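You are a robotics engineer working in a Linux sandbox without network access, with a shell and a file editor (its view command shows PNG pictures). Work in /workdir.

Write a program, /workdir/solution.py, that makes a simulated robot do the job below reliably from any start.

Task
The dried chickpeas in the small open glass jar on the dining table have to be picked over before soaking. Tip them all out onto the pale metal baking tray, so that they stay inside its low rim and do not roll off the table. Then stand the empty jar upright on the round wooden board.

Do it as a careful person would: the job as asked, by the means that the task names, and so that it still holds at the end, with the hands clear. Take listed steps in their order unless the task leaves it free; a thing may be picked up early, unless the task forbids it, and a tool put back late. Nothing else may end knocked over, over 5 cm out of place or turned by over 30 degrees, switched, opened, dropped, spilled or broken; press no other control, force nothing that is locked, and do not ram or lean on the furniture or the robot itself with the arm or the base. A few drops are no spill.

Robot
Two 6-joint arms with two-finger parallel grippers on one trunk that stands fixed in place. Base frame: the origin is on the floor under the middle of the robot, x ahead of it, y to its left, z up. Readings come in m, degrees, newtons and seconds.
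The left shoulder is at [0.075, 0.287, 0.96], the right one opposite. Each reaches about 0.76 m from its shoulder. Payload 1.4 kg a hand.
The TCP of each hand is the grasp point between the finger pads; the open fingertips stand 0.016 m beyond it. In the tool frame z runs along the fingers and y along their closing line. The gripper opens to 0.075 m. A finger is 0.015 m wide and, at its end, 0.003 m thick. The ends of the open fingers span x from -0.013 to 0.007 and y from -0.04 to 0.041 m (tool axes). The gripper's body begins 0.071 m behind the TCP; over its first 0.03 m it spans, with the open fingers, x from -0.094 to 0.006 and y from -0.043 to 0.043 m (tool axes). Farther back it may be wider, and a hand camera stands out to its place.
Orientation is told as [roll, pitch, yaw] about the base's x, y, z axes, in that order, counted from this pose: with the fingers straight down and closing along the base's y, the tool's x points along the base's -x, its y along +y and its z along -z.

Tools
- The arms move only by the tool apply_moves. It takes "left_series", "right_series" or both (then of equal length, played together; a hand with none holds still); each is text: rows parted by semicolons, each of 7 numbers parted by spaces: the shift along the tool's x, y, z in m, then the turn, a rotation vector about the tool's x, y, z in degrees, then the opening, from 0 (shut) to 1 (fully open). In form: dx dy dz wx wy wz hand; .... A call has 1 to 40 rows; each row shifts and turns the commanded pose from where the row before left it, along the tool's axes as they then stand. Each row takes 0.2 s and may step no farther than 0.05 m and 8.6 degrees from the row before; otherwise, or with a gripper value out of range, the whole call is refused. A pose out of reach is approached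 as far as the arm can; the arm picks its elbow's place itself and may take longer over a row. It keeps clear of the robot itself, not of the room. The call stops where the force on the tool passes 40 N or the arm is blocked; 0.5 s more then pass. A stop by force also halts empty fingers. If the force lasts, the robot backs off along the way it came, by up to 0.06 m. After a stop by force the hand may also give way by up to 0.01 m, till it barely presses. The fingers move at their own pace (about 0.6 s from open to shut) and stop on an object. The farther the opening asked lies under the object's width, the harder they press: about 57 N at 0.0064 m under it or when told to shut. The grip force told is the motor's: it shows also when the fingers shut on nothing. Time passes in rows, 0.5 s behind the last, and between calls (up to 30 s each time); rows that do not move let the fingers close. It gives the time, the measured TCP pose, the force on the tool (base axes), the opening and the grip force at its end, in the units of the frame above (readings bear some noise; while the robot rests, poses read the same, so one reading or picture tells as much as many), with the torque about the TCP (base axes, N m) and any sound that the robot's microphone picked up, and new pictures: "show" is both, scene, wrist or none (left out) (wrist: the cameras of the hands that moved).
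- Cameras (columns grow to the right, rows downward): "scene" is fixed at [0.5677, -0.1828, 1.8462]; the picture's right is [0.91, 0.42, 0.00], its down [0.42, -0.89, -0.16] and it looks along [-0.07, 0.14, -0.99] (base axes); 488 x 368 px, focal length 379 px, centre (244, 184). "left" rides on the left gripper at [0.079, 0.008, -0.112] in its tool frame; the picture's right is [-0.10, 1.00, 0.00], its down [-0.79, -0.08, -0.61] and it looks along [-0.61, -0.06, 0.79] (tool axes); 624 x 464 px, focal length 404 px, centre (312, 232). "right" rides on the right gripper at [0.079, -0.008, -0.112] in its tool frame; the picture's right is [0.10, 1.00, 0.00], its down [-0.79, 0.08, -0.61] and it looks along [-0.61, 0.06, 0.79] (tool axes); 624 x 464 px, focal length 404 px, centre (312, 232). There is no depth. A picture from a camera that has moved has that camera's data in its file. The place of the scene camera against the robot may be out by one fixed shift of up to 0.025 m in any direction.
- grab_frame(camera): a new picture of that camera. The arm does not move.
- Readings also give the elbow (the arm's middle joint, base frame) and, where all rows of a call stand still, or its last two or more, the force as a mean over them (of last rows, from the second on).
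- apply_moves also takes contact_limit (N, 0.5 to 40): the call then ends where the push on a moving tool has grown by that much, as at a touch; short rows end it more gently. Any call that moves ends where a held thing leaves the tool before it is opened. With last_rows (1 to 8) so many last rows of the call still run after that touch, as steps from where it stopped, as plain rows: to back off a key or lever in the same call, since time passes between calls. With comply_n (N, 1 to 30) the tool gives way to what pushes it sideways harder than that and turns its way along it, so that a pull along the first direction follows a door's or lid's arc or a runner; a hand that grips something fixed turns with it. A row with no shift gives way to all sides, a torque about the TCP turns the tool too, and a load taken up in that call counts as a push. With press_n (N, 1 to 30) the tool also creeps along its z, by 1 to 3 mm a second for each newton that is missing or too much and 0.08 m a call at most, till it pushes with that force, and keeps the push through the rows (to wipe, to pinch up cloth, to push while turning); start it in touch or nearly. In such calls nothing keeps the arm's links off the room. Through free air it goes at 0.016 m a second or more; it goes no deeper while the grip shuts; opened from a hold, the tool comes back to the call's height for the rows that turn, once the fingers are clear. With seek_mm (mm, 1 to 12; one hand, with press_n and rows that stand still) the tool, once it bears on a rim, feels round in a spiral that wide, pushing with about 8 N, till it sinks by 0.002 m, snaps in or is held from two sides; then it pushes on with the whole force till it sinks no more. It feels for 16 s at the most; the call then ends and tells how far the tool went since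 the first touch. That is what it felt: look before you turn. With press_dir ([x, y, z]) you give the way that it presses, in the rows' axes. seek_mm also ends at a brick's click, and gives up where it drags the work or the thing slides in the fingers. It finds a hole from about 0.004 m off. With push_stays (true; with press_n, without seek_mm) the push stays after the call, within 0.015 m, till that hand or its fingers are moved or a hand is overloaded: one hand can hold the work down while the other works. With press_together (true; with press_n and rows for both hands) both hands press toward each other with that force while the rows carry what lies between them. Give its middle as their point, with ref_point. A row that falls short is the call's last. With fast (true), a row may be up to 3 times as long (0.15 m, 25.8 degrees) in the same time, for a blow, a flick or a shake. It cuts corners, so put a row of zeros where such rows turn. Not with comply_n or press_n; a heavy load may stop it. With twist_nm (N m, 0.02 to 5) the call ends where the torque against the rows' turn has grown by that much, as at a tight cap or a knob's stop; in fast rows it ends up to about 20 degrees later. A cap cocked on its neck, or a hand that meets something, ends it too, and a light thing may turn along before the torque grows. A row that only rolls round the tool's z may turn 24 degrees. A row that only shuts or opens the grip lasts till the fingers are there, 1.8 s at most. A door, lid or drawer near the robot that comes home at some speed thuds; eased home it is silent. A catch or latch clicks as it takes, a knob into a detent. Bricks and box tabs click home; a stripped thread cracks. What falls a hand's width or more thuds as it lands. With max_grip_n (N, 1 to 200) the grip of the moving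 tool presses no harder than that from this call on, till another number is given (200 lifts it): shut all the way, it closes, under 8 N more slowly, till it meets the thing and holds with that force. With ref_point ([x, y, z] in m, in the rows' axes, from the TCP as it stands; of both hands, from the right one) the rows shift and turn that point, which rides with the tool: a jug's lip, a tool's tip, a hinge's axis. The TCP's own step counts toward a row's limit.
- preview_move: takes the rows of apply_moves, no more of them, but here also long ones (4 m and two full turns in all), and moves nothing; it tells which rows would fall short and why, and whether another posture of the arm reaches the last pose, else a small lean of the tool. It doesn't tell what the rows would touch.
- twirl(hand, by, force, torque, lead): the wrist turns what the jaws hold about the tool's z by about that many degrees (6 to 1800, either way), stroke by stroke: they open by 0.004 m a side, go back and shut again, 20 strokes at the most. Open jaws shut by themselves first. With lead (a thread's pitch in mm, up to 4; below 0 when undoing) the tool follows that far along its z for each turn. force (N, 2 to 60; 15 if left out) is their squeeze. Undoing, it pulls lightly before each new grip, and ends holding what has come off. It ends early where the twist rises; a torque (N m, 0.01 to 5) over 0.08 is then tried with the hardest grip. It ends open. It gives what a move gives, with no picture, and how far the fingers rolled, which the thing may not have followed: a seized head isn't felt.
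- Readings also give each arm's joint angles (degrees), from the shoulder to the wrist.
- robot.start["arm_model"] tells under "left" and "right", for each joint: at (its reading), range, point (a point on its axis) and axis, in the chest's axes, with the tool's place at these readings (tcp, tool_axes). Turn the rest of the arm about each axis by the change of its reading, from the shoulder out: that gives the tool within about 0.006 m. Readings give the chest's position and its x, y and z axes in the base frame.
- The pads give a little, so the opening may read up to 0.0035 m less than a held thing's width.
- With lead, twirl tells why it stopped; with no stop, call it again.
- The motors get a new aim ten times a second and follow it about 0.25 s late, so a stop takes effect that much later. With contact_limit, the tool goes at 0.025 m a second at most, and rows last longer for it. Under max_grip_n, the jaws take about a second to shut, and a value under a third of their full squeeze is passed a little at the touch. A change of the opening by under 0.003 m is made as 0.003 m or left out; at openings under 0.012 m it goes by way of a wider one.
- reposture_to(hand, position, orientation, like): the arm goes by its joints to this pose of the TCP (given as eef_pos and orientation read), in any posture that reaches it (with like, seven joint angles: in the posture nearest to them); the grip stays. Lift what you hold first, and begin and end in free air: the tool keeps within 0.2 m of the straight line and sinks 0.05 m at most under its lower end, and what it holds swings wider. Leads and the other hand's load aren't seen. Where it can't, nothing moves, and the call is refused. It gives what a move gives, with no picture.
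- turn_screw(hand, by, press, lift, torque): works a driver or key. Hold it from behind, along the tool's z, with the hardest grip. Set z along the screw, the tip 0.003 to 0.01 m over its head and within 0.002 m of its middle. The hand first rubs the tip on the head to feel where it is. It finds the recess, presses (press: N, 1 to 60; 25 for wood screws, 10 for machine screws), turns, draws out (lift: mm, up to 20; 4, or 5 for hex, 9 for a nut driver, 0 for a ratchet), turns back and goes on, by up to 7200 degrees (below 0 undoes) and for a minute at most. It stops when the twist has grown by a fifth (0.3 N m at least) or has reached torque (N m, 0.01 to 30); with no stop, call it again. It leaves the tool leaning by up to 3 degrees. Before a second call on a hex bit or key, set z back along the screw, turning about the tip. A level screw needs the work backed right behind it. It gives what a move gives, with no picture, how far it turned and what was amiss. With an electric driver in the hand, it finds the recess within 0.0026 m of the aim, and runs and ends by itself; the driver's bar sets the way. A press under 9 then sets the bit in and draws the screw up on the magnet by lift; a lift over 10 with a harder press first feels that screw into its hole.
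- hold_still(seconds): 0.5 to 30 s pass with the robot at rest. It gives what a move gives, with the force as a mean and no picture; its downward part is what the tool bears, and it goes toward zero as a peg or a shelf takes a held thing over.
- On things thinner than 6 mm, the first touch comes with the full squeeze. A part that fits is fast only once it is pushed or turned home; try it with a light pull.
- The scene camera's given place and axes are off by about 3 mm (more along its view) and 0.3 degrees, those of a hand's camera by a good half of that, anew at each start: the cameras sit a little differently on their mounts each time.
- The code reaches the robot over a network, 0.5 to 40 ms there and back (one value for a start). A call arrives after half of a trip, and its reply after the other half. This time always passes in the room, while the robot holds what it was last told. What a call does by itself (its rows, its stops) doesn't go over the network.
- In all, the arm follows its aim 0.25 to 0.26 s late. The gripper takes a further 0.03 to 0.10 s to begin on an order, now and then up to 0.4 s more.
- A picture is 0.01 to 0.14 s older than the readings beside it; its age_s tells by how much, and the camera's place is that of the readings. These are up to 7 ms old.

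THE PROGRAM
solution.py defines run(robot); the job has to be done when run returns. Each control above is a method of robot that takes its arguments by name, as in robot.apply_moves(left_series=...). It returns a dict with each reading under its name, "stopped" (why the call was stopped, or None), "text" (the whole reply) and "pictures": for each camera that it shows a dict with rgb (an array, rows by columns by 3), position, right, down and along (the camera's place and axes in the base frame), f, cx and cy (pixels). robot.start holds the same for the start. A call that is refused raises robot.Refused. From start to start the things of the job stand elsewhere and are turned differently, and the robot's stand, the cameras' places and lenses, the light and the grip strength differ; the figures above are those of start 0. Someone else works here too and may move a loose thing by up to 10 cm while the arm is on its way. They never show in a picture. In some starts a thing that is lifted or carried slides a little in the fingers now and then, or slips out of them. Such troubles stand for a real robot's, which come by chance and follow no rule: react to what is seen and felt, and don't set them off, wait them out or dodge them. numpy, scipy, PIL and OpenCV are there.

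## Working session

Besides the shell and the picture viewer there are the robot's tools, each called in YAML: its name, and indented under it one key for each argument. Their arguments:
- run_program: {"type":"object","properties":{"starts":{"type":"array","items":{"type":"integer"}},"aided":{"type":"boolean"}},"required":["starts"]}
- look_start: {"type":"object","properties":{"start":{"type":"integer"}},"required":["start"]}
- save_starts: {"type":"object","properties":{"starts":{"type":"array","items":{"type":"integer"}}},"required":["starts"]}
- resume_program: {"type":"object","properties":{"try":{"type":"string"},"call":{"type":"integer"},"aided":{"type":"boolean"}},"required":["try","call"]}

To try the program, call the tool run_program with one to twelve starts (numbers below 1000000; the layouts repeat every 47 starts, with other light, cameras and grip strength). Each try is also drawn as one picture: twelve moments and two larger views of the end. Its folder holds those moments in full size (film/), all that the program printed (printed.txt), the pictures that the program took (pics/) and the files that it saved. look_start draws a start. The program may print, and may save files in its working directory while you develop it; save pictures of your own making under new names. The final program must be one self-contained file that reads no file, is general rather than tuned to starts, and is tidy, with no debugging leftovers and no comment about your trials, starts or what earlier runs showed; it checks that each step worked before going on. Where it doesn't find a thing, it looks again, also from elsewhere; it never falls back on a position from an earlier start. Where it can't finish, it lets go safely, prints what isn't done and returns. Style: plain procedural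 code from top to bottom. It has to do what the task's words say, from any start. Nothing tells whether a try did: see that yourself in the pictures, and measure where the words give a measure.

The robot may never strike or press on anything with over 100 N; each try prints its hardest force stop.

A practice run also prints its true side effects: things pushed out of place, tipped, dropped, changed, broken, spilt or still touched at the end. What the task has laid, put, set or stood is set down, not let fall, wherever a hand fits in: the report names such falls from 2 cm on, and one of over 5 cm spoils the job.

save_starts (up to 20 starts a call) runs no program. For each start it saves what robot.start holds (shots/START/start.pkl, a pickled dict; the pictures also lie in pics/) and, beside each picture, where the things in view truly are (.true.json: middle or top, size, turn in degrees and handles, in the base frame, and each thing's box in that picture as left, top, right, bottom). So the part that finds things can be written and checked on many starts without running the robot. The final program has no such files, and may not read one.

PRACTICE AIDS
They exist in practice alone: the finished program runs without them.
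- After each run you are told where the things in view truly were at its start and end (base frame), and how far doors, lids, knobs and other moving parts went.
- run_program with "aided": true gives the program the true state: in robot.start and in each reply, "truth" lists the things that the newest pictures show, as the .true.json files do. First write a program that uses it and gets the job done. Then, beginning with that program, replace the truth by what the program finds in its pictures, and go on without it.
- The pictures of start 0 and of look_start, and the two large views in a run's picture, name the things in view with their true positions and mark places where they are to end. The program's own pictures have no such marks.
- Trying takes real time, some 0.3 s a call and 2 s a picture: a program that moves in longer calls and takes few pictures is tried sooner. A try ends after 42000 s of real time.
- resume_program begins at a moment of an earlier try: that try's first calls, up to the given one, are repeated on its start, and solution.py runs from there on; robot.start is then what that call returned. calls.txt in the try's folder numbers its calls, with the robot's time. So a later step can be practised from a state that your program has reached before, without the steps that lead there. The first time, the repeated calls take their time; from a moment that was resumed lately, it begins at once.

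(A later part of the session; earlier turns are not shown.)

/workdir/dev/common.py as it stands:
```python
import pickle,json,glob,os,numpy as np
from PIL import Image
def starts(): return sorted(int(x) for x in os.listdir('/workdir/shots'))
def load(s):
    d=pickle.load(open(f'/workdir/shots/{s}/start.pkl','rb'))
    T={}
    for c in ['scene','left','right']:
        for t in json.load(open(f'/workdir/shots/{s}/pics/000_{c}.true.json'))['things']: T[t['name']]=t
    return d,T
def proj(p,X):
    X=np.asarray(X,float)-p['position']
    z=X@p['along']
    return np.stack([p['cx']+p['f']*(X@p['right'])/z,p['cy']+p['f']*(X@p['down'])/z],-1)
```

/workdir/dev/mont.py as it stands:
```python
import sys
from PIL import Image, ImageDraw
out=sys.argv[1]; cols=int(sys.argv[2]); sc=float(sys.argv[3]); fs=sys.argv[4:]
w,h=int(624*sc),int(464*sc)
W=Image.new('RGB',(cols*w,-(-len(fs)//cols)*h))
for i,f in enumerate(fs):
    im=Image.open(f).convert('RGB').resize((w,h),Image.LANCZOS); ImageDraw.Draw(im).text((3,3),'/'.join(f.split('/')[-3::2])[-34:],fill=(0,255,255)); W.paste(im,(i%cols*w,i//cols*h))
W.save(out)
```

View /workdir/runs/005_start7/film.png

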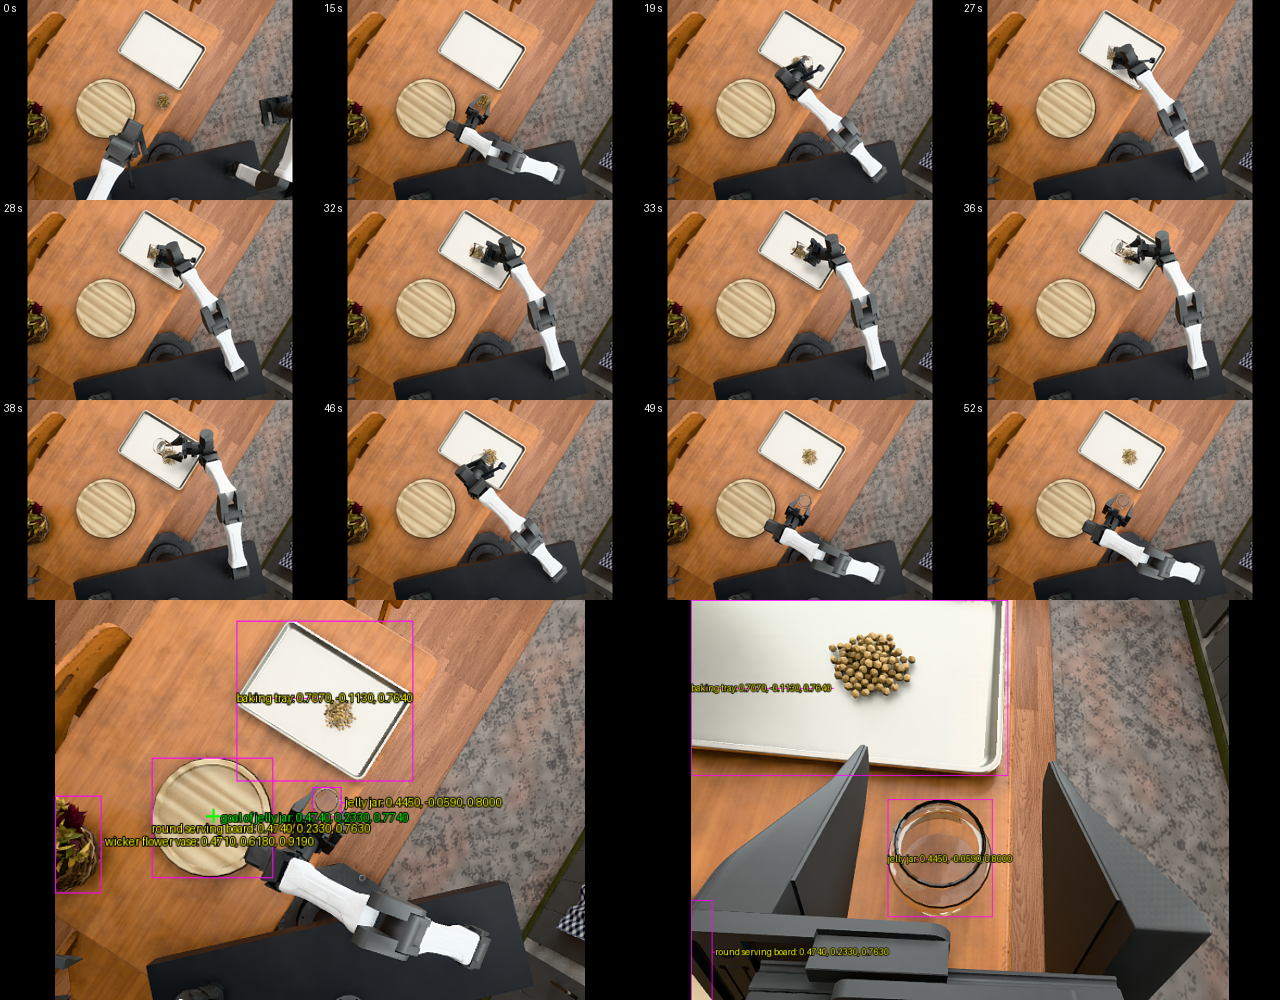

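```bash
cd /workdir; P=runs/005_start7/pics; ls $P/*right.png | tr '\n' ' '; python3 dev/mont.py /tmp/m.png 4 0.75 $(ls $P/*right.png | sed -n '2,17p'); head -12 runs/005_start7/printed.txt | cut -c1-150
```

```text
runs/005_start7/pics/000_right.png runs/005_start7/pics/002_right.png runs/005_start7/pics/003_right.png runs/005_start7/pics/006_right.png runs/005_start7/pics/007_right.png runs/005_start7/pics/008_right.png runs/005_start7/pics/009_right.png runs/005_start7/pics/017_right.png runs/005_start7/pics/018_right.png runs/005_start7/pics/019_right.png runs/005_start7/pics/020_right.png runs/005_start7/pics/021_right.png runs/005_start7/pics/022_right.png runs/005_start7/pics/023_right.png runs/005_start7/pics/024_right.png runs/005_start7/pics/025_right.png runs/005_start7/pics/026_right.png runs/005_start7/pics/027_right.png runs/005_start7/pics/030_right.png t 4.2 left at [0.1989 0.5204 1.0273] err mm [-1.1  0.4 -2.7] deg [-0.5  0.4 -0.2] w 0.0749 gf 0.0 F [-0.5, 0.5, -1.3] 
yaw -42.0 26.544404179376926 [ 53.7874  58.6111  80.4134  51.7141 151.4556 -77.8173]
t 10.7 right at [ 0.4421 -0.0612  0.9416] err mm [-0.9 -2.2  1.6] deg [ 0.8  0.2 -0.4] w 0.0749 gf 0.1 F [-0.6, -1.1, 0.0] 
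t 11.6 right at [ 0.4436 -0.058   0.8835] err mm [0.6 1.  3.5] deg [ 1.2 -0.1 -0.3] w 0.0749 gf 0.1 F [-1.5, -3.3, 3.6] 
t 12.5 right at [ 0.4428 -0.0582  0.8433] err mm [-0.2  0.8  3.3] deg [ 1.2 -0.1 -0.2] w 0.0749 gf 0.0 F [-0.5, -2.9, 1.4] 
t 13.2 right at [ 0.4437 -0.0596  0.8405] err mm [0.5 0.2 3.8] deg [ 1.2 -0.  -0.4] w 0.0749 gf 0.1 F [0.5, 1.8, 0.7] 
t 14.0 right at [ 0.4422 -0.0588  0.8389] err mm [-0.3  0.4  2.7] deg [ 1.   0.1 -0.2] w 0.0749 gf 0.2 F [-0.9, -1.1, 0.6] 
t 15.5 right at [ 0.4441 -0.0589  0.8483] err mm [ 1.6  0.3 12.1] deg [-1.8 -1.3  0.6] w 0.0554 gf 58.7 F [0.2, 1.2, 2.5] 
t 16.4 right at [ 0.4406 -0.0632  0.8937] err mm [ -1.9  -4.  -12.5] deg [-0.7  1.2  0. ] w 0.0554 gf 58.5 F [-0.4, 1.4, -5.1] 
40.0 [ 0.6208 -0.1172  0.8943] [ 32.  58.  58.  35. 128. -86.] drop 0.122 [np.float64(-110.0), np.float64(-55.0)]
47.5 [ 0.629  -0.1154  0.884 ] [ 30.  56.  60.  32. 120. -84.] drop 0.109 [np.float64(-105.0), np.float64(-50.0)]
55.0 [ 0.6375 -0.1142  0.8722] [ 27.  56.  60.  31. 111. -83.] drop 0.094 [np.float64(-100.0), np.float64(-45.0)]
```

View /tmp/m.png

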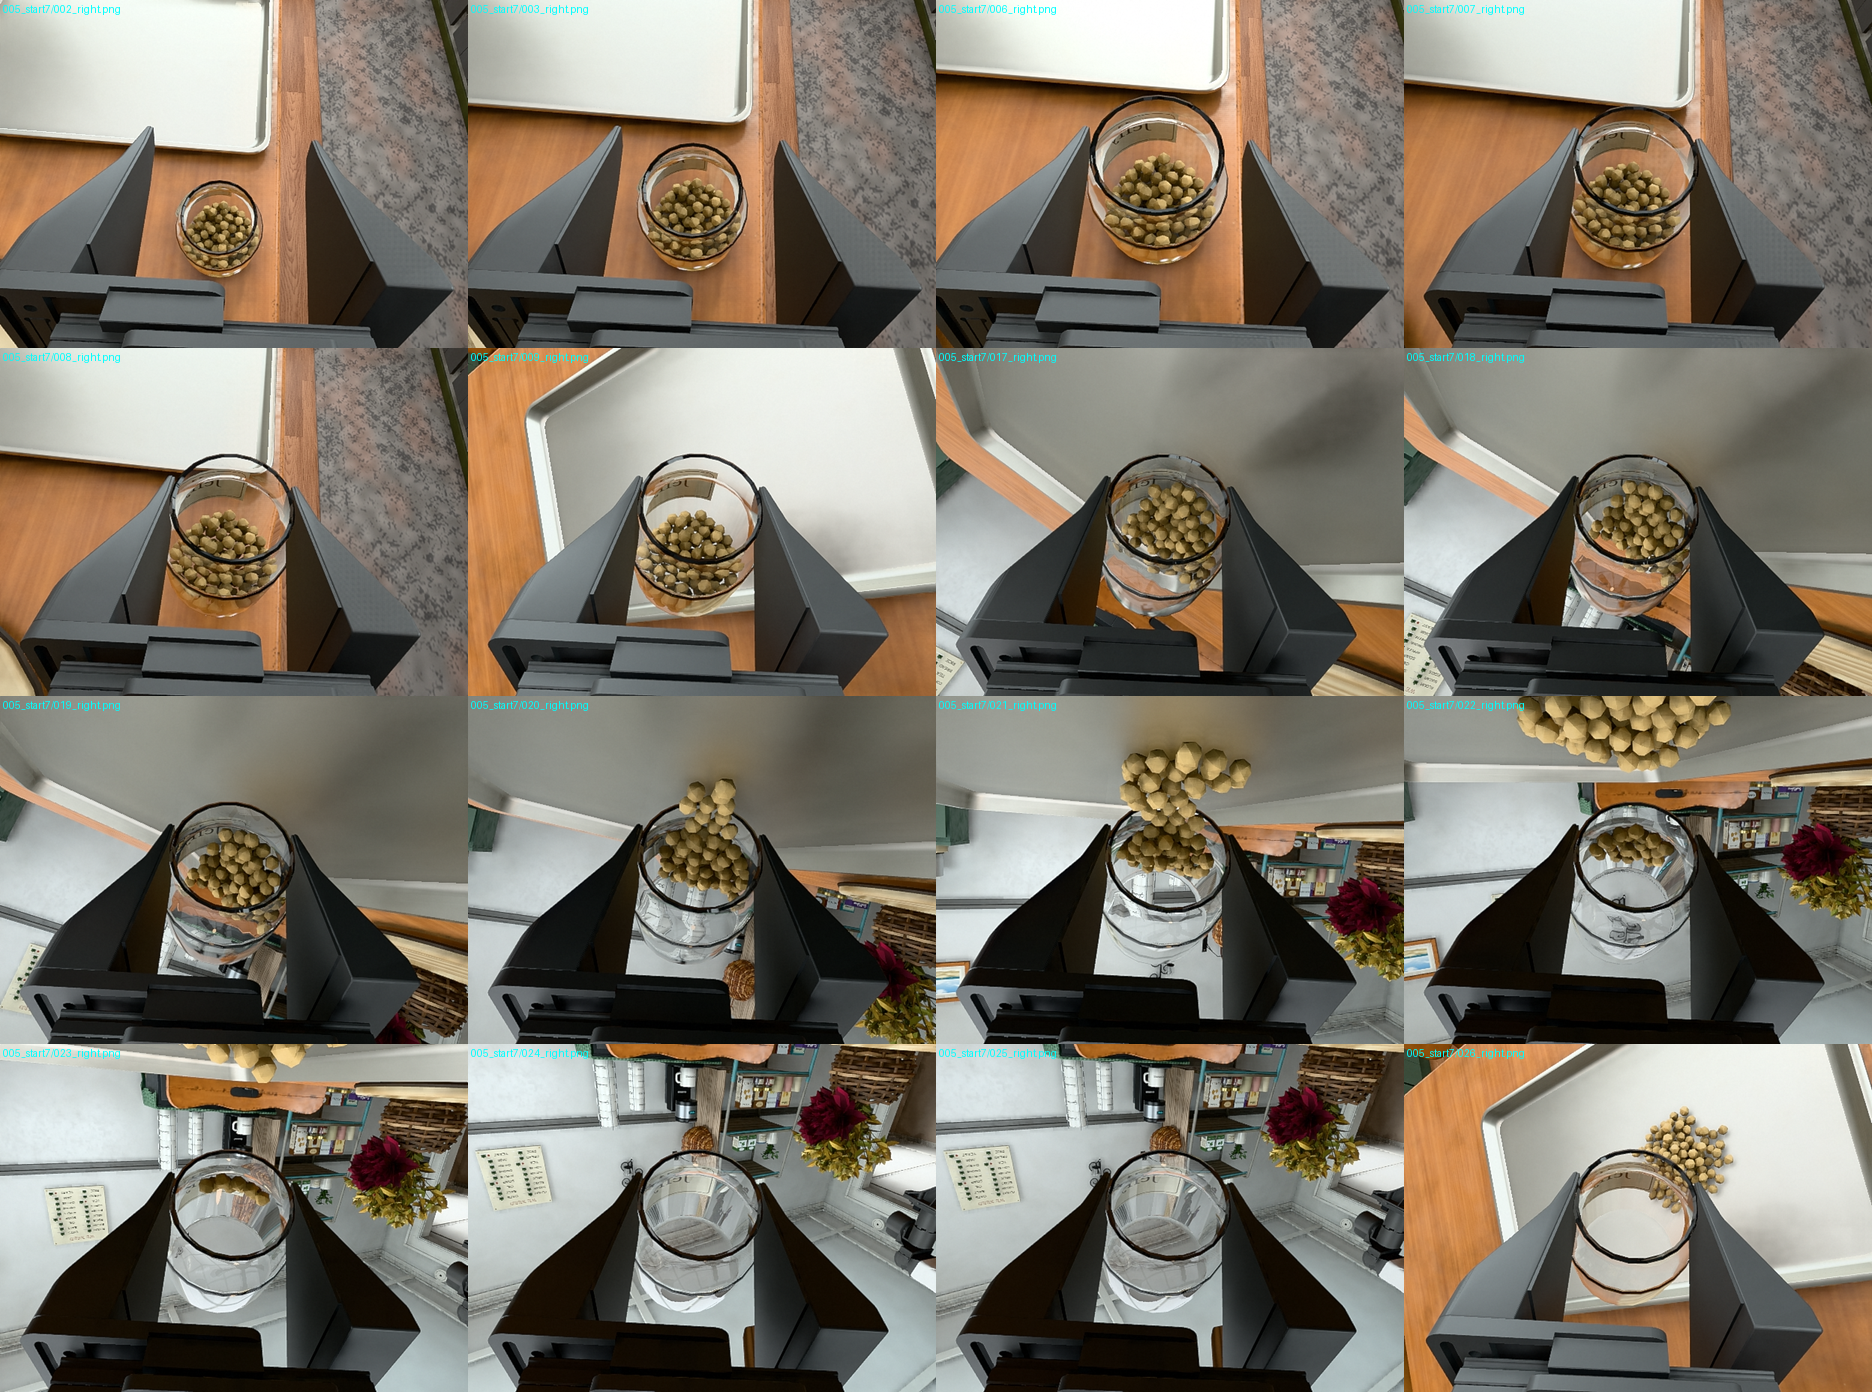

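```bash
cd /workdir; cat > dev/see.py <<'E'
import cv2
from scipy.optimize import least_squares, minimize
from scipy.ndimage import map_coordinates
TABLE=0.755
TRAY_HALF=np.array([0.195,0.135]); TRAY_RIM=0.018
BOARD_RADIUS=0.145; BOARD_HEIGHT=0.016
CELL=0.004
GRID_X=np.arange(0.0,1.15,CELL); GRID_Y=np.arange(-0.95,0.75,CELL)
def project(pic,points):
    d=np.asarray(points)-pic['position']
    depth=np.maximum(d@pic['along'],1e-3)
    return np.stack([pic['cx']-.5+pic['f']*(d@pic['right'])/depth,pic['cy']-.5+pic['f']*(d@pic['down'])/depth],-1)
def plan_view(pic,image,height,xs=GRID_X,ys=GRID_Y):
    X,Y=np.meshgrid(xs,ys,indexing='ij')
    uv=project(pic,np.stack([X,Y,np.full_like(X,height)],-1)).astype(np.float32)
    h,w=image.shape[:2]
    seen=(uv[...,0]>0)&(uv[...,0]<w-1)&(uv[...,1]>0)&(uv[...,1]<h-1)
    return cv2.remap(image,uv[...,0],uv[...,1],cv2.INTER_LINEAR,borderMode=cv2.BORDER_REPLICATE),seen
def tints(rgb):
    v=np.log(rgb.astype(np.float32)+8)
    return v[...,1]-v[...,0],v[...,2]-v[...,1],v.mean(-1)
def tray_outline(n=26):
    t=np.linspace(-.85,.85,n); s=np.linspace(-.8,.8,2*n//3); a,b=TRAY_HALF
    pts=np.concatenate([np.c_[t*a,0*t+b],np.c_[t*a,0*t-b],np.c_[0*s+a,s*b],np.c_[0*s-a,s*b]])
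    out=np.concatenate([np.c_[0*t,0*t+1],np.c_[0*t,0*t-1],np.c_[0*s+1,0*s],np.c_[0*s-1,0*s]])
    return pts,out
def board_outline(n=60):
    a=np.arange(n)*2*np.pi/n; out=np.c_[np.cos(a),np.sin(a)]
    return out*BOARD_RADIUS,out
def flat(a): return np.array([[np.cos(a),-np.sin(a)],[np.sin(a),np.cos(a)]])
def find_flat(pic,kind):
    tray=kind=='tray'
    pts,out=tray_outline() if tray else board_outline()
    top,seen=plan_view(pic,pic['rgb'],TABLE+(TRAY_RIM if tray else BOARD_HEIGHT))
    green,blue,light=tints(cv2.GaussianBlur(top,(0,0),1.0))
    lit=light>np.log(60)
    wood=np.median(green[seen&lit&(green<-.25)]); woodblue=np.median(blue[seen&lit&(green<-.25)])
    pale=np.clip((green-wood-.10)/.12,0,1)*lit*seen
    orange=np.clip((wood+.22-green)/.1,0,1)*seen
    grey=np.clip((blue-woodblue-.12)/.2,0,1)
    inside=(pale*(grey if tray else 1)).astype(np.float32); orange=orange.astype(np.float32)
    best=(-1,)
    for yaw in np.radians(np.arange(0,180,4)) if tray else [0.]:
        P,N=pts@flat(yaw).T,out@flat(yaw).T
        a=np.rint((P-N*(.026 if tray else .012))/CELL).astype(int); b=np.rint((P+N*.012)/CELL).astype(int)
        m=70; I=np.pad(inside,m); O=np.pad(orange,m); h,w=inside.shape
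        score=sum(I[m+i:m+i+h:2,m+j:m+j+w:2]*O[m+k:m+k+h:2,m+l:m+l+w:2] for (i,j),(k,l) in zip(a,b))/len(a)
        i,j=np.unravel_index(score.argmax(),score.shape)
        if score[i,j]>best[0]: best=(score[i,j],GRID_X[2*i],GRID_Y[2*j],yaw)
    score,x=best[0],np.array(best[1:])
    steps=np.arange(-.016,.0161,.001)
    for _ in range(3):
        P,N=pts@flat(x[2]).T+x[:2],out@flat(x[2]).T
        Q=(P[:,None]+N[:,None]*steps[:,None]-[GRID_X[0],GRID_Y[0]])/CELL
        g=map_coordinates(np.clip(green,wood,wood+.3),[Q[...,0],Q[...,1]],order=1); ok=map_coordinates(seen*1.,[Q[...,0],Q[...,1]],order=1).min(1)>.99
        fall=g[:,:-4]-g[:,4:]
        ok&=fall.max(1)>.08
        if ok.sum()<10: return None
        E=(P+N*steps[2:-2][fall.argmax(1)][:,None])[ok]
        f=lambda v: (((E-v[:2])@flat(v[2]*tray)-pts[ok]*v[3])*out[ok]).sum(1)
        v=least_squares(f,np.r_[x,1.],loss='soft_l1',f_scale=.002).x
        x=v[:3]*[1,1,tray]
    return dict(at=x[:2],yaw=x[2],score=score,scale=v[3])
E
cat > /tmp/b.py <<'E'
import sys,time; sys.path.insert(0,'/workdir/dev')
from common import *
exec(open('dev/kin.py').read()); exec(open('dev/see.py').read())
for s in starts():
    d,T=load(s); p=d['pictures']['scene']; t0=time.time()
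    t=find_flat(p,'tray'); b=find_flat(p,'board'); dt=time.time()-t0
    et=(t['at']-T['baking tray']['centre'][:2])*1000; eb=(b['at']-T['round serving board']['centre'][:2])*1000
    print('%3d tray %4.0f %4.0f yaw %5.1f s %.2f k %.3f | board %4.0f %4.0f s %.2f k %.3f  %.1fs'%(s,*et,(np.degrees(t['yaw'])-T['baking tray']['yaw']+90)%180-90,t['score'],t['scale'],*eb,b['score'],b['scale'],dt))
E
python3 /tmp/b.py
```

```text
  0 tray   -7   14 yaw  -0.1 s 1.00 k 1.004 | board   -5   13 s 1.00 k 1.041  0.2s
  1 tray   -8  -10 yaw  -0.1 s 1.00 k 1.001 | board   -5  -13 s 0.71 k 1.035  0.2s
  2 tray   -1   -9 yaw   0.1 s 0.76 k 1.006 | board    0  -11 s 1.00 k 1.037  0.2s
  3 tray  -11  -16 yaw  -0.0 s 1.00 k 1.006 | board  -10  -15 s 0.77 k 1.040  0.2s
  4 tray   -9   -2 yaw  -0.4 s 0.98 k 1.004 | board   -5   -4 s 1.00 k 1.038  0.2s
  5 tray    8   13 yaw   0.3 s 1.00 k 1.006 | board    8   11 s 0.98 k 1.039  0.2s
  6 tray   -6   13 yaw   0.1 s 1.00 k 1.002 | board   -5   10 s 1.00 k 1.035  0.2s
  7 tray    1   14 yaw  -0.0 s 1.00 k 1.005 | board    3   14 s 0.82 k 1.043  0.1s
  8 tray   16    5 yaw   0.5 s 0.89 k 1.003 | board   15   -1 s 0.98 k 1.038  0.1s
  9 tray   -8   11 yaw  -0.0 s 1.00 k 1.000 | board   -5    9 s 0.82 k 1.037  0.1s
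 10 tray   -4    8 yaw  -0.0 s 1.00 k 1.009 | board   -1    8 s 0.99 k 1.044  0.2s
 11 tray   14   -5 yaw   0.2 s 1.00 k 1.009 | board   13   -5 s 0.94 k 1.047  0.2s
 12 tray    2   16 yaw  -0.1 s 0.97 k 0.997 | board    6   11 s 1.00 k 1.029  0.1s
 13 tray   -8  -10 yaw  -0.0 s 1.00 k 1.006 | board   -8  -12 s 1.00 k 1.044  0.1s
 14 tray   14    2 yaw   0.1 s 1.00 k 1.008 | board   14   -0 s 1.00 k 1.038  0.2s
 15 tray   -5  -18 yaw   0.2 s 0.86 k 1.010 | board   -4  -19 s 1.00 k 1.040  0.2s
 16 tray  -10    7 yaw  -0.0 s 1.00 k 1.004 | board   -8    5 s 0.83 k 1.041  0.2s
 17 tray   -3  -10 yaw  -0.1 s 0.98 k 1.007 | board   -0  -13 s 1.00 k 1.041  0.1s
 18 tray  -12   -0 yaw  -0.1 s 1.00 k 1.007 | board  -10   -1 s 0.93 k 1.044  0.2s
 19 tray    3   -8 yaw   0.4 s 1.00 k 1.002 | board    2   -8 s 1.00 k 1.041  0.2s
 20 tray   -4  -12 yaw   0.0 s 1.00 k 1.006 | board   -5  -17 s 0.82 k 1.034  0.2s
 21 tray   -1    5 yaw   0.2 s 1.00 k 1.011 | board   -3    4 s 1.00 k 1.046  0.2s
 22 tray  -19    1 yaw  -0.1 s 1.00 k 1.004 | board  -16   -1 s 0.76 k 1.047  0.2s
 23 tray   -9   -4 yaw   0.1 s 1.00 k 1.004 | board   -6   -8 s 1.00 k 1.034  0.2s
 24 tray    7   -4 yaw  -0.3 s 0.99 k 1.005 | board   11   -5 s 1.00 k 1.040  0.2s
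 25 tray   12   -5 yaw  -0.2 s 0.69 k 1.000 | board   15   -8 s 1.00 k 1.034  0.2s
 26 tray    9   -9 yaw   0.2 s 0.91 k 1.006 | board   11  -10 s 0.99 k 1.041  0.2s
 27 tray   16   -9 yaw  -0.0 s 1.00 k 1.007 | board   17  -10 s 1.00 k 1.047  0.2s
 28 tray   10   -7 yaw   0.3 s 0.80 k 1.016 | board    9   -9 s 0.99 k 1.044  0.2s
 29 tray    2   15 yaw  -0.1 s 0.93 k 1.003 | board    4   14 s 1.00 k 1.046  0.1s
 30 tray   13    1 yaw  -0.2 s 1.00 k 1.012 | board   15    2 s 0.68 k 1.051  0.2s
 31 tray  -15    2 yaw   0.0 s 1.00 k 1.009 | board  -14    1 s 0.85 k 1.045  0.1s
 32 tray    0   20 yaw   0.4 s 0.94 k 1.011 | board   -1   19 s 1.00 k 1.051  0.2s
 33 tray   10   -9 yaw   0.2 s 0.65 k 1.009 | board   11  -10 s 0.99 k 1.046  0.2s
 34 tray   15   -3 yaw   0.1 s 0.60 k 1.001 | board   17   -5 s 1.00 k 1.039  0.2s
 35 tray    9   -6 yaw  -0.3 s 0.81 k 0.998 | board   14   -8 s 1.00 k 1.034  0.2s
 36 tray    5  -17 yaw  -0.1 s 0.68 k 1.007 | board    8  -20 s 1.00 k 1.041  0.2s
 37 tray  -14  -15 yaw   0.0 s 1.00 k 1.004 | board  -12  -16 s 0.98 k 1.039  0.2s
 38 tray  -17  -11 yaw  -0.2 s 1.00 k 1.007 | board  -14  -10 s 0.81 k 1.043  0.1s
 39 tray    6   16 yaw  -0.2 s 0.85 k 1.010 | board    9   17 s 0.65 k 1.040  0.1s
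 40 tray  -19   -1 yaw   0.5 s 0.88 k 1.002 | board  -19   -5 s 1.00 k 1.042  0.1s
 41 tray    4  -10 yaw   0.2 s 0.73 k 1.006 | board    3  -12 s 0.98 k 1.044  0.1s
 42 tray   -6   -1 yaw   0.0 s 0.60 k 1.008 | board   -3   -3 s 0.99 k 1.040  0.1s
 43 tray   -8    8 yaw   0.3 s 1.00 k 0.999 | board   -6    4 s 0.71 k 1.038  0.1s
 44 tray  -12   -6 yaw   0.2 s 0.81 k 1.006 | board  -13   -7 s 1.00 k 1.041  0.2s
 45 tray  -11   -3 yaw  -0.0 s 0.80 k 1.009 | board  -10   -6 s 0.99 k 1.040  0.2s
 46 tray    2   16 yaw   0.2 s 1.00 k 1.005 | board    4   12 s 0.98 k 1.040  0.2s
 47 tray   13  -15 yaw   0.0 s 1.00 k 1.009 | board   14  -16 s 1.00 k 1.044  0.2s
 48 tray   -4  -21 yaw   0.1 s 1.00 k 1.009 | board   -3  -23 s 0.77 k 1.040  0.2s
 49 tray   -8  -18 yaw  -0.1 s 1.00 k 1.000 | board   -6  -19 s 0.80 k 1.037  0.2s
 50 tray  -19   -8 yaw  -0.1 s 0.86 k 1.006 | board  -16   -8 s 1.00 k 1.047  0.1s
 57 tray  -11    1 yaw  -0.3 s 1.00 k 1.006 | board   -9    3 s 1.00 k 1.046  0.1s
 60 tray   12   -8 yaw   0.7 s 0.57 k 1.011 | board    9   -9 s 0.99 k 1.045  0.2s
 67 tray    8   16 yaw   0.2 s 0.72 k 1.008 | board    6   15 s 0.95 k 1.045  0.2s
107 tray   -0  -12 yaw   0.1 s 0.91 k 1.013 | board    1  -11 s 0.99 k 1.052  0.1sTraceback (most recent call last):
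  File "/tmp/b.py", line 7, in <module>
    et=(t['at']-T['baking tray']['centre'][:2])*1000; eb=(b['at']-T['round serving board']['centre'][:2])*1000
        ~^^^^^^
TypeError: 'NoneType' object is not subscriptable
```

```bash
cd /workdir; python3 dev/mont.py /tmp/m.png 4 0.7 shots/{114,60,42,34,44,161,208,67}/pics/000_scene.png
```

```text
(no output)
```

View /tmp/m.png

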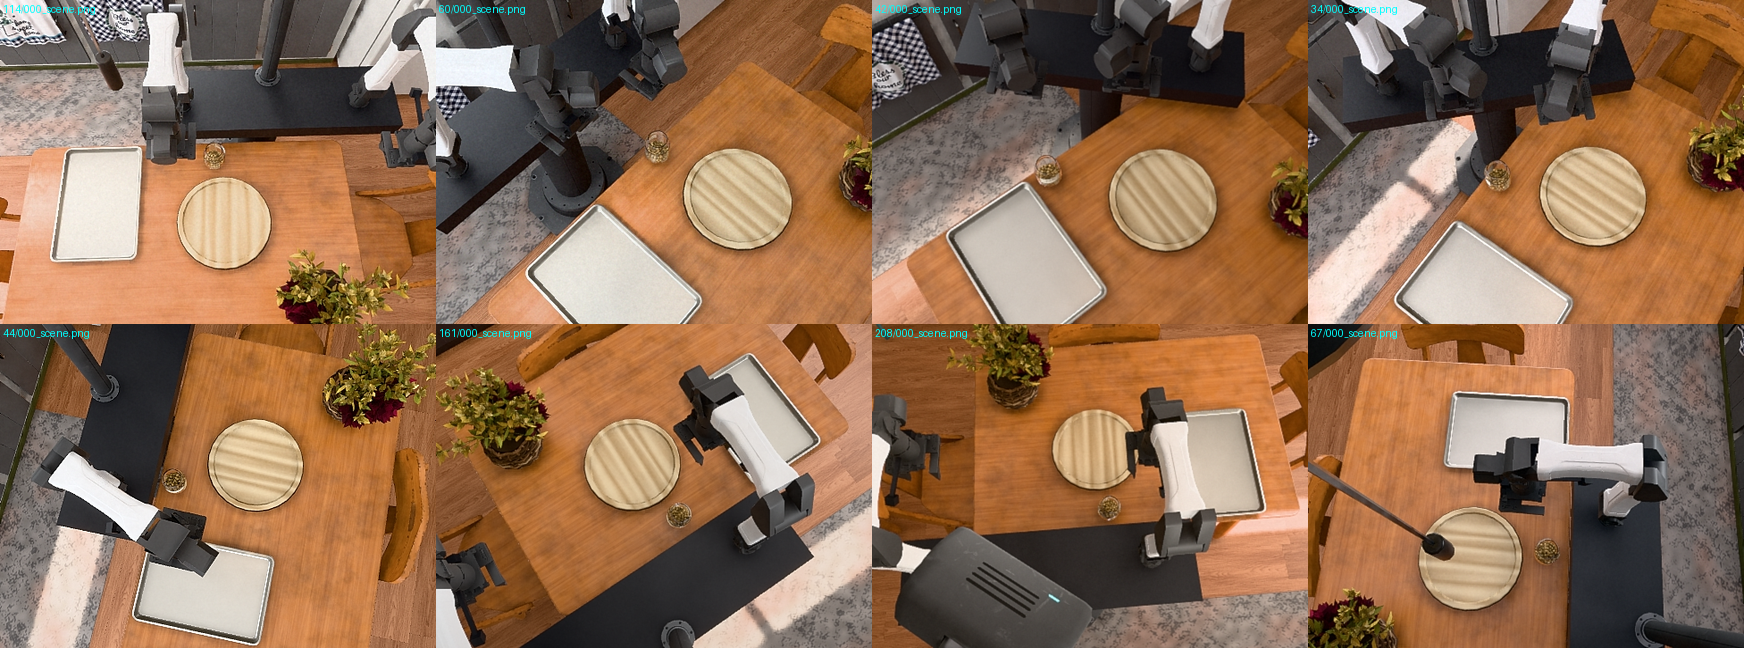

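```bash
cd /workdir; cat > /tmp/c.py <<'E'
import sys,time; sys.path.insert(0,'/workdir/dev')
from common import *
exec(open('dev/kin.py').read()); exec(open('dev/see.py').read())
np.set_printoptions(precision=3,suppress=True,linewidth=170)
def ray(s,u,v):
    p=load(s)[0]['pictures']['scene']; d=p['along']+(u-p['cx'])/p['f']*p['right']+(v-p['cy'])/p['f']*p['down']; return p['position'],d/np.linalg.norm(d)
def tri(rs):
    M=sum(np.eye(3)-np.outer(d,d) for o,d in rs); return np.linalg.solve(M,sum((np.eye(3)-np.outer(d,d))@o for o,d in rs))
k=488/436.8
print('lamp',tri([ray(114,115*k,86*k),ray(67,(1445-1308)*k,(550-324)*k)]))
for z in (.82,.85,.88):
    for s,u,v in [(42,1246-872,33),(42,1245-872,90),(42,956-872,57),(42,968-872,8),(208,1202-872,598-324),(208,1194-872,520-324),(161,813-436,562-324),(44,58,527-324)]:
        o,d=ray(s,u*k,v*k); print((o+d*(z-o[2])/d[2])[:2],end='')
    print(z)
# colour statistics in and around the things
rows=[]
for s in starts():
    d,T=load(s);p=d['pictures']['scene']; g,b,l=tints(cv2.GaussianBlur(p['rgb'],(0,0),1.5))
    def at(P):
        uv=project(p,P);ok=(uv[:,0]>0)&(uv[:,0]<487)&(uv[:,1]>0)&(uv[:,1]<367);uv=uv[ok].astype(int)
        return [np.median(x[uv[:,1],uv[:,0]]) for x in(g,b,l)]
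    t=T['baking tray'];pts,out=tray_outline();F=flat(np.radians(t['yaw']))
    c=np.array(t['centre']);z=lambda P:np.c_[P,0*P[:,0]]
    bp,bo=board_outline();cb=np.array(T['round serving board']['centre'])
    rows.append(at(z(pts*.6@F.T)+c)+at(z((pts+out*.035)@F.T)+c)+at(z(bp*.7)+cb)+at(z(bp*1.25)+cb))
    if s==114: print(np.array(rows[-1]))
rows=np.array(rows);print(rows.min(0));print(np.median(rows,0));print(rows.max(0))
D=np.c_[rows[:,:3]-rows[:,3:6],rows[:,6:9]-rows[:,9:]];print(D.min(0),D.max(0))
E
python3 /tmp/c.py
```

```text
lamp [ 0.405 -0.199  1.511]
[-0.11   0.443][0.108 0.438][ 0.115 -0.448][-0.083 -0.463][-0.058 -0.458][ 0.175 -0.47 ][-0.076 -0.45 ][-0.102 -0.436]0.82
[-0.081  0.432][0.129 0.427][ 0.137 -0.432][-0.055 -0.447][-0.056 -0.449][ 0.17  -0.461][-0.07  -0.439][-0.089 -0.435]0.85
[-0.053  0.421][0.151 0.416][ 0.158 -0.416][-0.028 -0.431][-0.054 -0.44 ][ 0.166 -0.451][-0.063 -0.429][-0.075 -0.434]0.88
[-0.028 -0.042  5.49  -0.343 -0.263  5.18  -0.133 -0.21   5.326 -0.405 -0.398  4.987]
[-0.117 -0.141  5.178 -0.486 -0.616  4.601 -0.211 -0.347  4.945 -0.527 -0.942  4.391]
[-0.043 -0.055  5.413 -0.408 -0.418  4.904 -0.146 -0.239  5.219 -0.449 -0.542  4.741]
[ 0.093  0.025  5.57  -0.244 -0.25   5.18  -0.005 -0.161  5.326 -0.299 -0.344  5.038]
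[0.31  0.221 0.31  0.25  0.143 0.187] [0.391 0.476 0.627 0.342 0.595 0.651]
```

```bash
cd /workdir; python3 - <<'E'
s=open('dev/see.py').read()
s=s.replace("""        g=map_coordinates(np.clip(green,wood,wood+.3),""","""        g=map_coordinates(np.maximum(green,wood),""")
s=s.replace("""        fall=g[:,:-4]-g[:,4:]
        ok&=fall.max(1)>.08""","""        fall=g[:,:-8]-g[:,8:]
        ok&=(fall.max(1)>.06)&(g[:,-1]<wood+.25)""").replace("steps[2:-2]","steps[4:-4]").replace("np.arange(-.016,.0161,.001)","np.arange(-.018,.0181,.001)").replace("BOARD_RADIUS=0.145","BOARD_RADIUS=0.149")
s+='''
JAR_HEIGHT=0.09; JAR_RADIUS=0.036; NECK_RADIUS=0.028; RING_RADIUS=0.0262
def tray_gap(tray,xy):
    d=np.abs((np.asarray(xy)-tray['at'])@flat(tray['yaw']))-TRAY_HALF
    return np.linalg.norm(np.maximum(d,0),axis=-1)+np.minimum(d.max(-1),0)
def board_gap(board,xy): return np.linalg.norm(np.asarray(xy)-board['at'],axis=-1)-BOARD_RADIUS
def disc(inner,outer,cell):
    n=int(outer/cell)+1; r=np.hypot(*np.mgrid[-n:n+1,-n:n+1])*cell
    k=((r>=inner)&(r<=outer)).astype(np.float32); return k/k.sum()
def jar_guesses(pic,tray,board):
    top,seen=plan_view(pic,pic['rgb'],TABLE+.02)
    green,blue,light=tints(cv2.GaussianBlur(top,(0,0),.7))
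    wood=np.median(green[seen&(light>np.log(60))&(green<-.25)])
    grain=np.abs(light-cv2.GaussianBlur(light,(0,0),1.5))
    olive=np.clip((green-wood-.08)/.1,0,1)*np.clip((green-blue-.12)/.12,0,1)*(light>np.log(35))
    orange=np.clip((wood+.2-green)/.1,0,1)
    mean=lambda a,r0,r1: cv2.filter2D((a*seen).astype(np.float32),-1,disc(r0,r1,CELL))
    score=mean(olive,0,.028)*np.clip(mean(grain,0,.026)/.06,0,1)*(1-mean(olive*np.clip(grain/.04,0,1),.045,.065))**2*(.3+.7*np.clip(2*mean(orange,.045,.065),0,1))
    XY=np.stack(np.meshgrid(GRID_X,GRID_Y,indexing='ij'),-1)
    score[(np.abs(board_gap(board,XY))<.02)|(np.abs(tray_gap(tray,XY))<.02)|(XY[...,0]<.15)]=0
    out=[]
    for _ in range(3):
        i=np.unravel_index(score.argmax(),score.shape); out.append((XY[i],score[i]))
        score[np.linalg.norm(XY-XY[i],axis=-1)<.08]=0
    return out
'''
open('dev/see.py','w').write(s)
E
cat > /tmp/b.py <<'E'
import sys,time; sys.path.insert(0,'/workdir/dev')
from common import *
exec(open('dev/kin.py').read()); exec(open('dev/see.py').read())
A=[]
for s in starts():
    d,T=load(s); p=d['pictures']['scene']; t0=time.time()
    t=find_flat(p,'tray'); b=find_flat(p,'board'); J=jar_guesses(p,t,b)
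    et=(t['at']-T['baking tray']['centre'][:2])*1000; eb=(b['at']-T['round serving board']['centre'][:2])*1000; ej=(J[0][0]-T['jelly jar']['centre'][:2])*1000
    A.append([np.linalg.norm(et),np.linalg.norm(eb-et),np.linalg.norm(ej-et),t['score'],b['score'],J[0][1],J[1][1]])
    if A[-1][0]>24 or A[-1][1]>7 or A[-1][2]>9 or J[0][1]<2*J[1][1]: print(s,np.round(A[-1],2),J[1][0])
A=np.array(A);print(A.min(0).round(2),np.median(A,0).round(2),A.max(0).round(2))
E
python3 /tmp/b.py
```

```text
0 [15.92  2.55  4.61  1.    1.    0.78  0.61] [0.584 0.626]
1 [1.2830e+01 4.5900e+00 6.5938e+02 1.0000e+00 7.4000e-01 4.5000e-01
 4.4000e-01] [0.276 0.054]
2 [8.14 3.89 6.95 0.76 1.   0.81 0.44] [0.396 0.554]
4 [9.48 5.33 3.85 0.98 1.   0.71 0.57] [0.364 0.538]
5 [1.501e+01 1.580e+00 5.421e+02 1.000e+00 1.000e+00 5.600e-01 3.400e-01] [0.364 0.042]
6 [14.19  3.36  5.7   1.    1.    0.69  0.36] [0.6  0.67]
7 [13.85  2.06  4.19  1.    0.84  0.8   0.57] [0.5   0.622]
8 [16.04  5.32  5.21  0.89  0.99  0.29  0.29] [0.436 0.454]
9 [1.4020e+01 4.2200e+00 6.4617e+02 1.0000e+00 8.2000e-01 4.3000e-01
 4.0000e-01] [0.32 0.07]
10 [8.86 2.76 3.95 1.   1.   0.7  0.55] [0.58  0.674]
11 [14.89  0.75  6.27  1.    0.93  0.61  0.51] [0.564 0.654]
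13 [14.63  0.78  6.03  1.    1.    0.63  0.45] [0.912 0.486]
14 [14.15  2.65  3.31  1.    1.    0.74  0.66] [0.592 0.746]
15 [18.66  1.82  3.47  0.86  1.    0.62  0.44] [0.5   0.566]
19 [8.08 1.3  1.53 1.   1.   0.69 0.43] [0.52  0.746]
20 [14.56  4.19  3.    1.    0.83  0.68  0.62] [0.74  0.166]
21 [4.87 1.43 3.98 1.   1.   0.83 0.43] [0.42  0.746]
22 [1.9280e+01 3.6000e+00 7.2599e+02 1.0000e+00 7.6000e-01 4.1000e-01
 3.9000e-01] [0.668 0.662]
23 [9.9700e+00 5.1900e+00 5.5858e+02 1.0000e+00 1.0000e+00 4.9000e-01
 4.4000e-01] [ 0.448 -0.102]
24 [8.5900e+00 3.7100e+00 6.2812e+02 9.9000e-01 1.0000e+00 4.9000e-01
 4.5000e-01] [0.4  0.07]
25 [13.31  4.52  3.26  0.69  1.    0.52  0.42] [0.5   0.574]
26 [12.96  1.7   3.12  0.91  1.    0.69  0.5 ] [0.552 0.746]
27 [17.93  1.7   2.84  1.    1.    0.8   0.51] [0.552 0.602]
28 [12.38  2.45  1.59  0.8   1.    0.67  0.47] [0.392 0.622]
29 [14.86  1.74  4.57  0.93  1.    0.79  0.53] [0.54  0.626]
30 [12.8   2.47  6.87  1.    0.72  0.81  0.61] [0.692 0.746]
31 [1.5500e+01 2.3700e+00 7.0007e+02 1.0000e+00 8.7000e-01 5.1000e-01
 4.2000e-01] [ 0.324 -0.034]
32 [19.66  1.82  2.88  0.94  1.    0.58  0.49] [0.472 0.622]
33 [14.05  0.49  4.82  0.65  1.    0.62  0.55] [0.476 0.63 ]
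34 [15.23  3.35  5.03  0.6   1.    0.73  0.51] [0.496 0.614]
35 [1.0770e+01 6.3100e+00 6.2805e+02 8.1000e-01 1.0000e+00 6.3000e-01
 5.0000e-01] [0.524 0.654]
36 [17.16  4.72  1.84  0.68  1.    0.61  0.45] [0.456 0.53 ]
38 [20.01  3.45  7.72  1.    0.82  0.7   0.39] [0.512 0.658]
39 [1.7260e+01 1.4400e+00 6.7166e+02 8.5000e-01 6.9000e-01 5.0000e-01
 4.4000e-01] [0.556 0.59 ]
40 [19.1   4.18  6.94  0.88  1.    0.58  0.43] [0.46  0.554]
41 [11.95  1.21  7.35  0.73  1.    0.72  0.53] [0.86  0.466]
42 [5.31 3.45 3.75 0.6  1.   0.64 0.53] [0.384 0.602]
43 [11.39  5.13  6.4   1.    0.73  0.56  0.43] [0.6  0.69]
44 [14.04  1.97  4.44  0.81  1.    0.62  0.54] [0.8  0.39]
45 [11.36  2.97  1.01  0.8   1.    0.71  0.5 ] [0.316 0.702]
46 [15.67  3.49  2.06  1.    0.99  0.76  0.43] [0.488 0.65 ]
47 [1.9550e+01 2.5100e+00 8.5024e+02 1.0000e+00 1.0000e+00 6.2000e-01
 5.5000e-01] [0.56  0.594]
48 [2.1620e+01 1.5600e+00 5.4483e+02 1.0000e+00 7.8000e-01 3.6000e-01
 3.0000e-01] [0.28  0.042]
49 [1.9430e+01 4.0200e+00 7.1997e+02 1.0000e+00 8.1000e-01 7.1000e-01
 4.3000e-01] [ 0.368 -0.054]
50 [20.45  1.58  5.17  0.86  1.    0.72  0.55] [0.472 0.63 ]
60 [13.34  1.79  4.44  0.57  1.    0.71  0.67] [0.852 0.506]
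67 [16.58  1.45  0.96  0.72  0.95  0.67  0.42] [0.708 0.042]
107 [11.75  1.07  4.82  0.91  1.    0.8   0.47] [0.888 0.526]
114 [1.1780e+01 3.9600e+00 6.5441e+02 6.5000e-01 1.0000e+00 5.1000e-01
 4.5000e-01] [ 0.228 -0.19 ]
154 [13.04  3.82  3.39  1.    1.    0.77  0.41] [1.104 0.454]
161 [12.28  2.41  5.98  0.69  1.    0.77  0.52] [0.796 0.246]
201 [16.23  1.68  5.33  0.63  1.    0.89  0.72] [0.84  0.514]
208 [14.79  2.52  6.06  0.62  0.85  0.85  0.59] [0.828 0.262]
[4.87 0.49 0.75 0.57 0.69 0.29 0.  ] [14.1   2.54  5.19  0.99  1.    0.65  0.45] [2.1620e+01 6.9000e+00 8.5024e+02 1.0000e+00 1.0000e+00 9.5000e-01
 7.2000e-01]
```

```bash
cd /workdir; python3 - <<'E'
s=open('dev/see.py').read()
a=s.index("    score=mean(olive,0,.028)"); b=s.index("    out=[]\n    for _ in range(3):\n        i=np.unravel")
s=s[:a]+'''    XY=np.stack(np.meshgrid(GRID_X,GRID_Y,indexing='ij'),-1)
    bare=(board_gap(board,XY)>.012)&(tray_gap(tray,XY)>.012)
    leafy=mean(olive*np.clip(grain/.04,0,1)*bare,.05,.12)
    score=mean(olive,0,.028)*np.clip(mean(grain,0,.026)/.06,0,1)*np.clip(1.1-leafy/.1,0,1)*(.3+.7*np.clip(2*mean(orange,.045,.065),0,1))
    score[(np.abs(board_gap(board,XY))<.02)|(np.abs(tray_gap(tray,XY))<.02)|(XY[...,0]<.15)]=0
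    score*=np.clip((.55-tray_gap(tray,XY))/.15,0,1)
'''+s[b:]
open('dev/see.py','w').write(s)
E
sed -i 's/^A=\[\]/A=[];np.set_printoptions(suppress=True,linewidth=150)/; s/J\[0\]\[1\]<2\*J/J[0][1]<3*J/' /tmp/b.py; python3 /tmp/b.py
```

```text
2 [8.14 3.89 6.95 0.76 1.   0.81 0.62] [0.468 0.11 ]
5 [15.01  1.58  5.59  1.    1.    0.34  0.11] [0.428 0.13 ]
8 [16.04  5.32  5.21  0.89  0.99  0.29  0.16] [0.436 0.45 ]
15 [18.66  1.82  3.47  0.86  1.    0.62  0.21] [ 0.18  -0.434]
17 [10.55  3.83  3.7   0.98  1.    0.95  0.57] [0.536 0.31 ]
19 [8.08 1.3  1.53 1.   1.   0.69 0.24] [0.428 0.182]
21 [4.87 1.43 3.98 1.   1.   0.83 0.46] [0.544 0.202]
23 [9.97 5.19 5.31 1.   1.   0.44 0.34] [0.512 0.454]
25 [13.31  4.52  3.26  0.69  1.    0.52  0.21] [ 0.196 -0.362]
30 [12.8   2.47  6.87  1.    0.72  0.81  0.49] [0.592 0.162]
45 [11.36  2.97  1.01  0.8   1.    0.71  0.24] [0.572 0.158]
46 [15.67  3.49  2.06  1.    0.99  0.76  0.31] [0.58  0.102]
201 [16.23  1.68  5.33  0.63  1.    0.89  0.36] [0.636 0.062]
[4.87 0.49 0.75 0.57 0.69 0.29 0.  ] [14.1   2.54  4.71  0.99  1.    0.64  0.1 ] [21.62  6.9   7.87  1.    1.    0.95  0.62]
```

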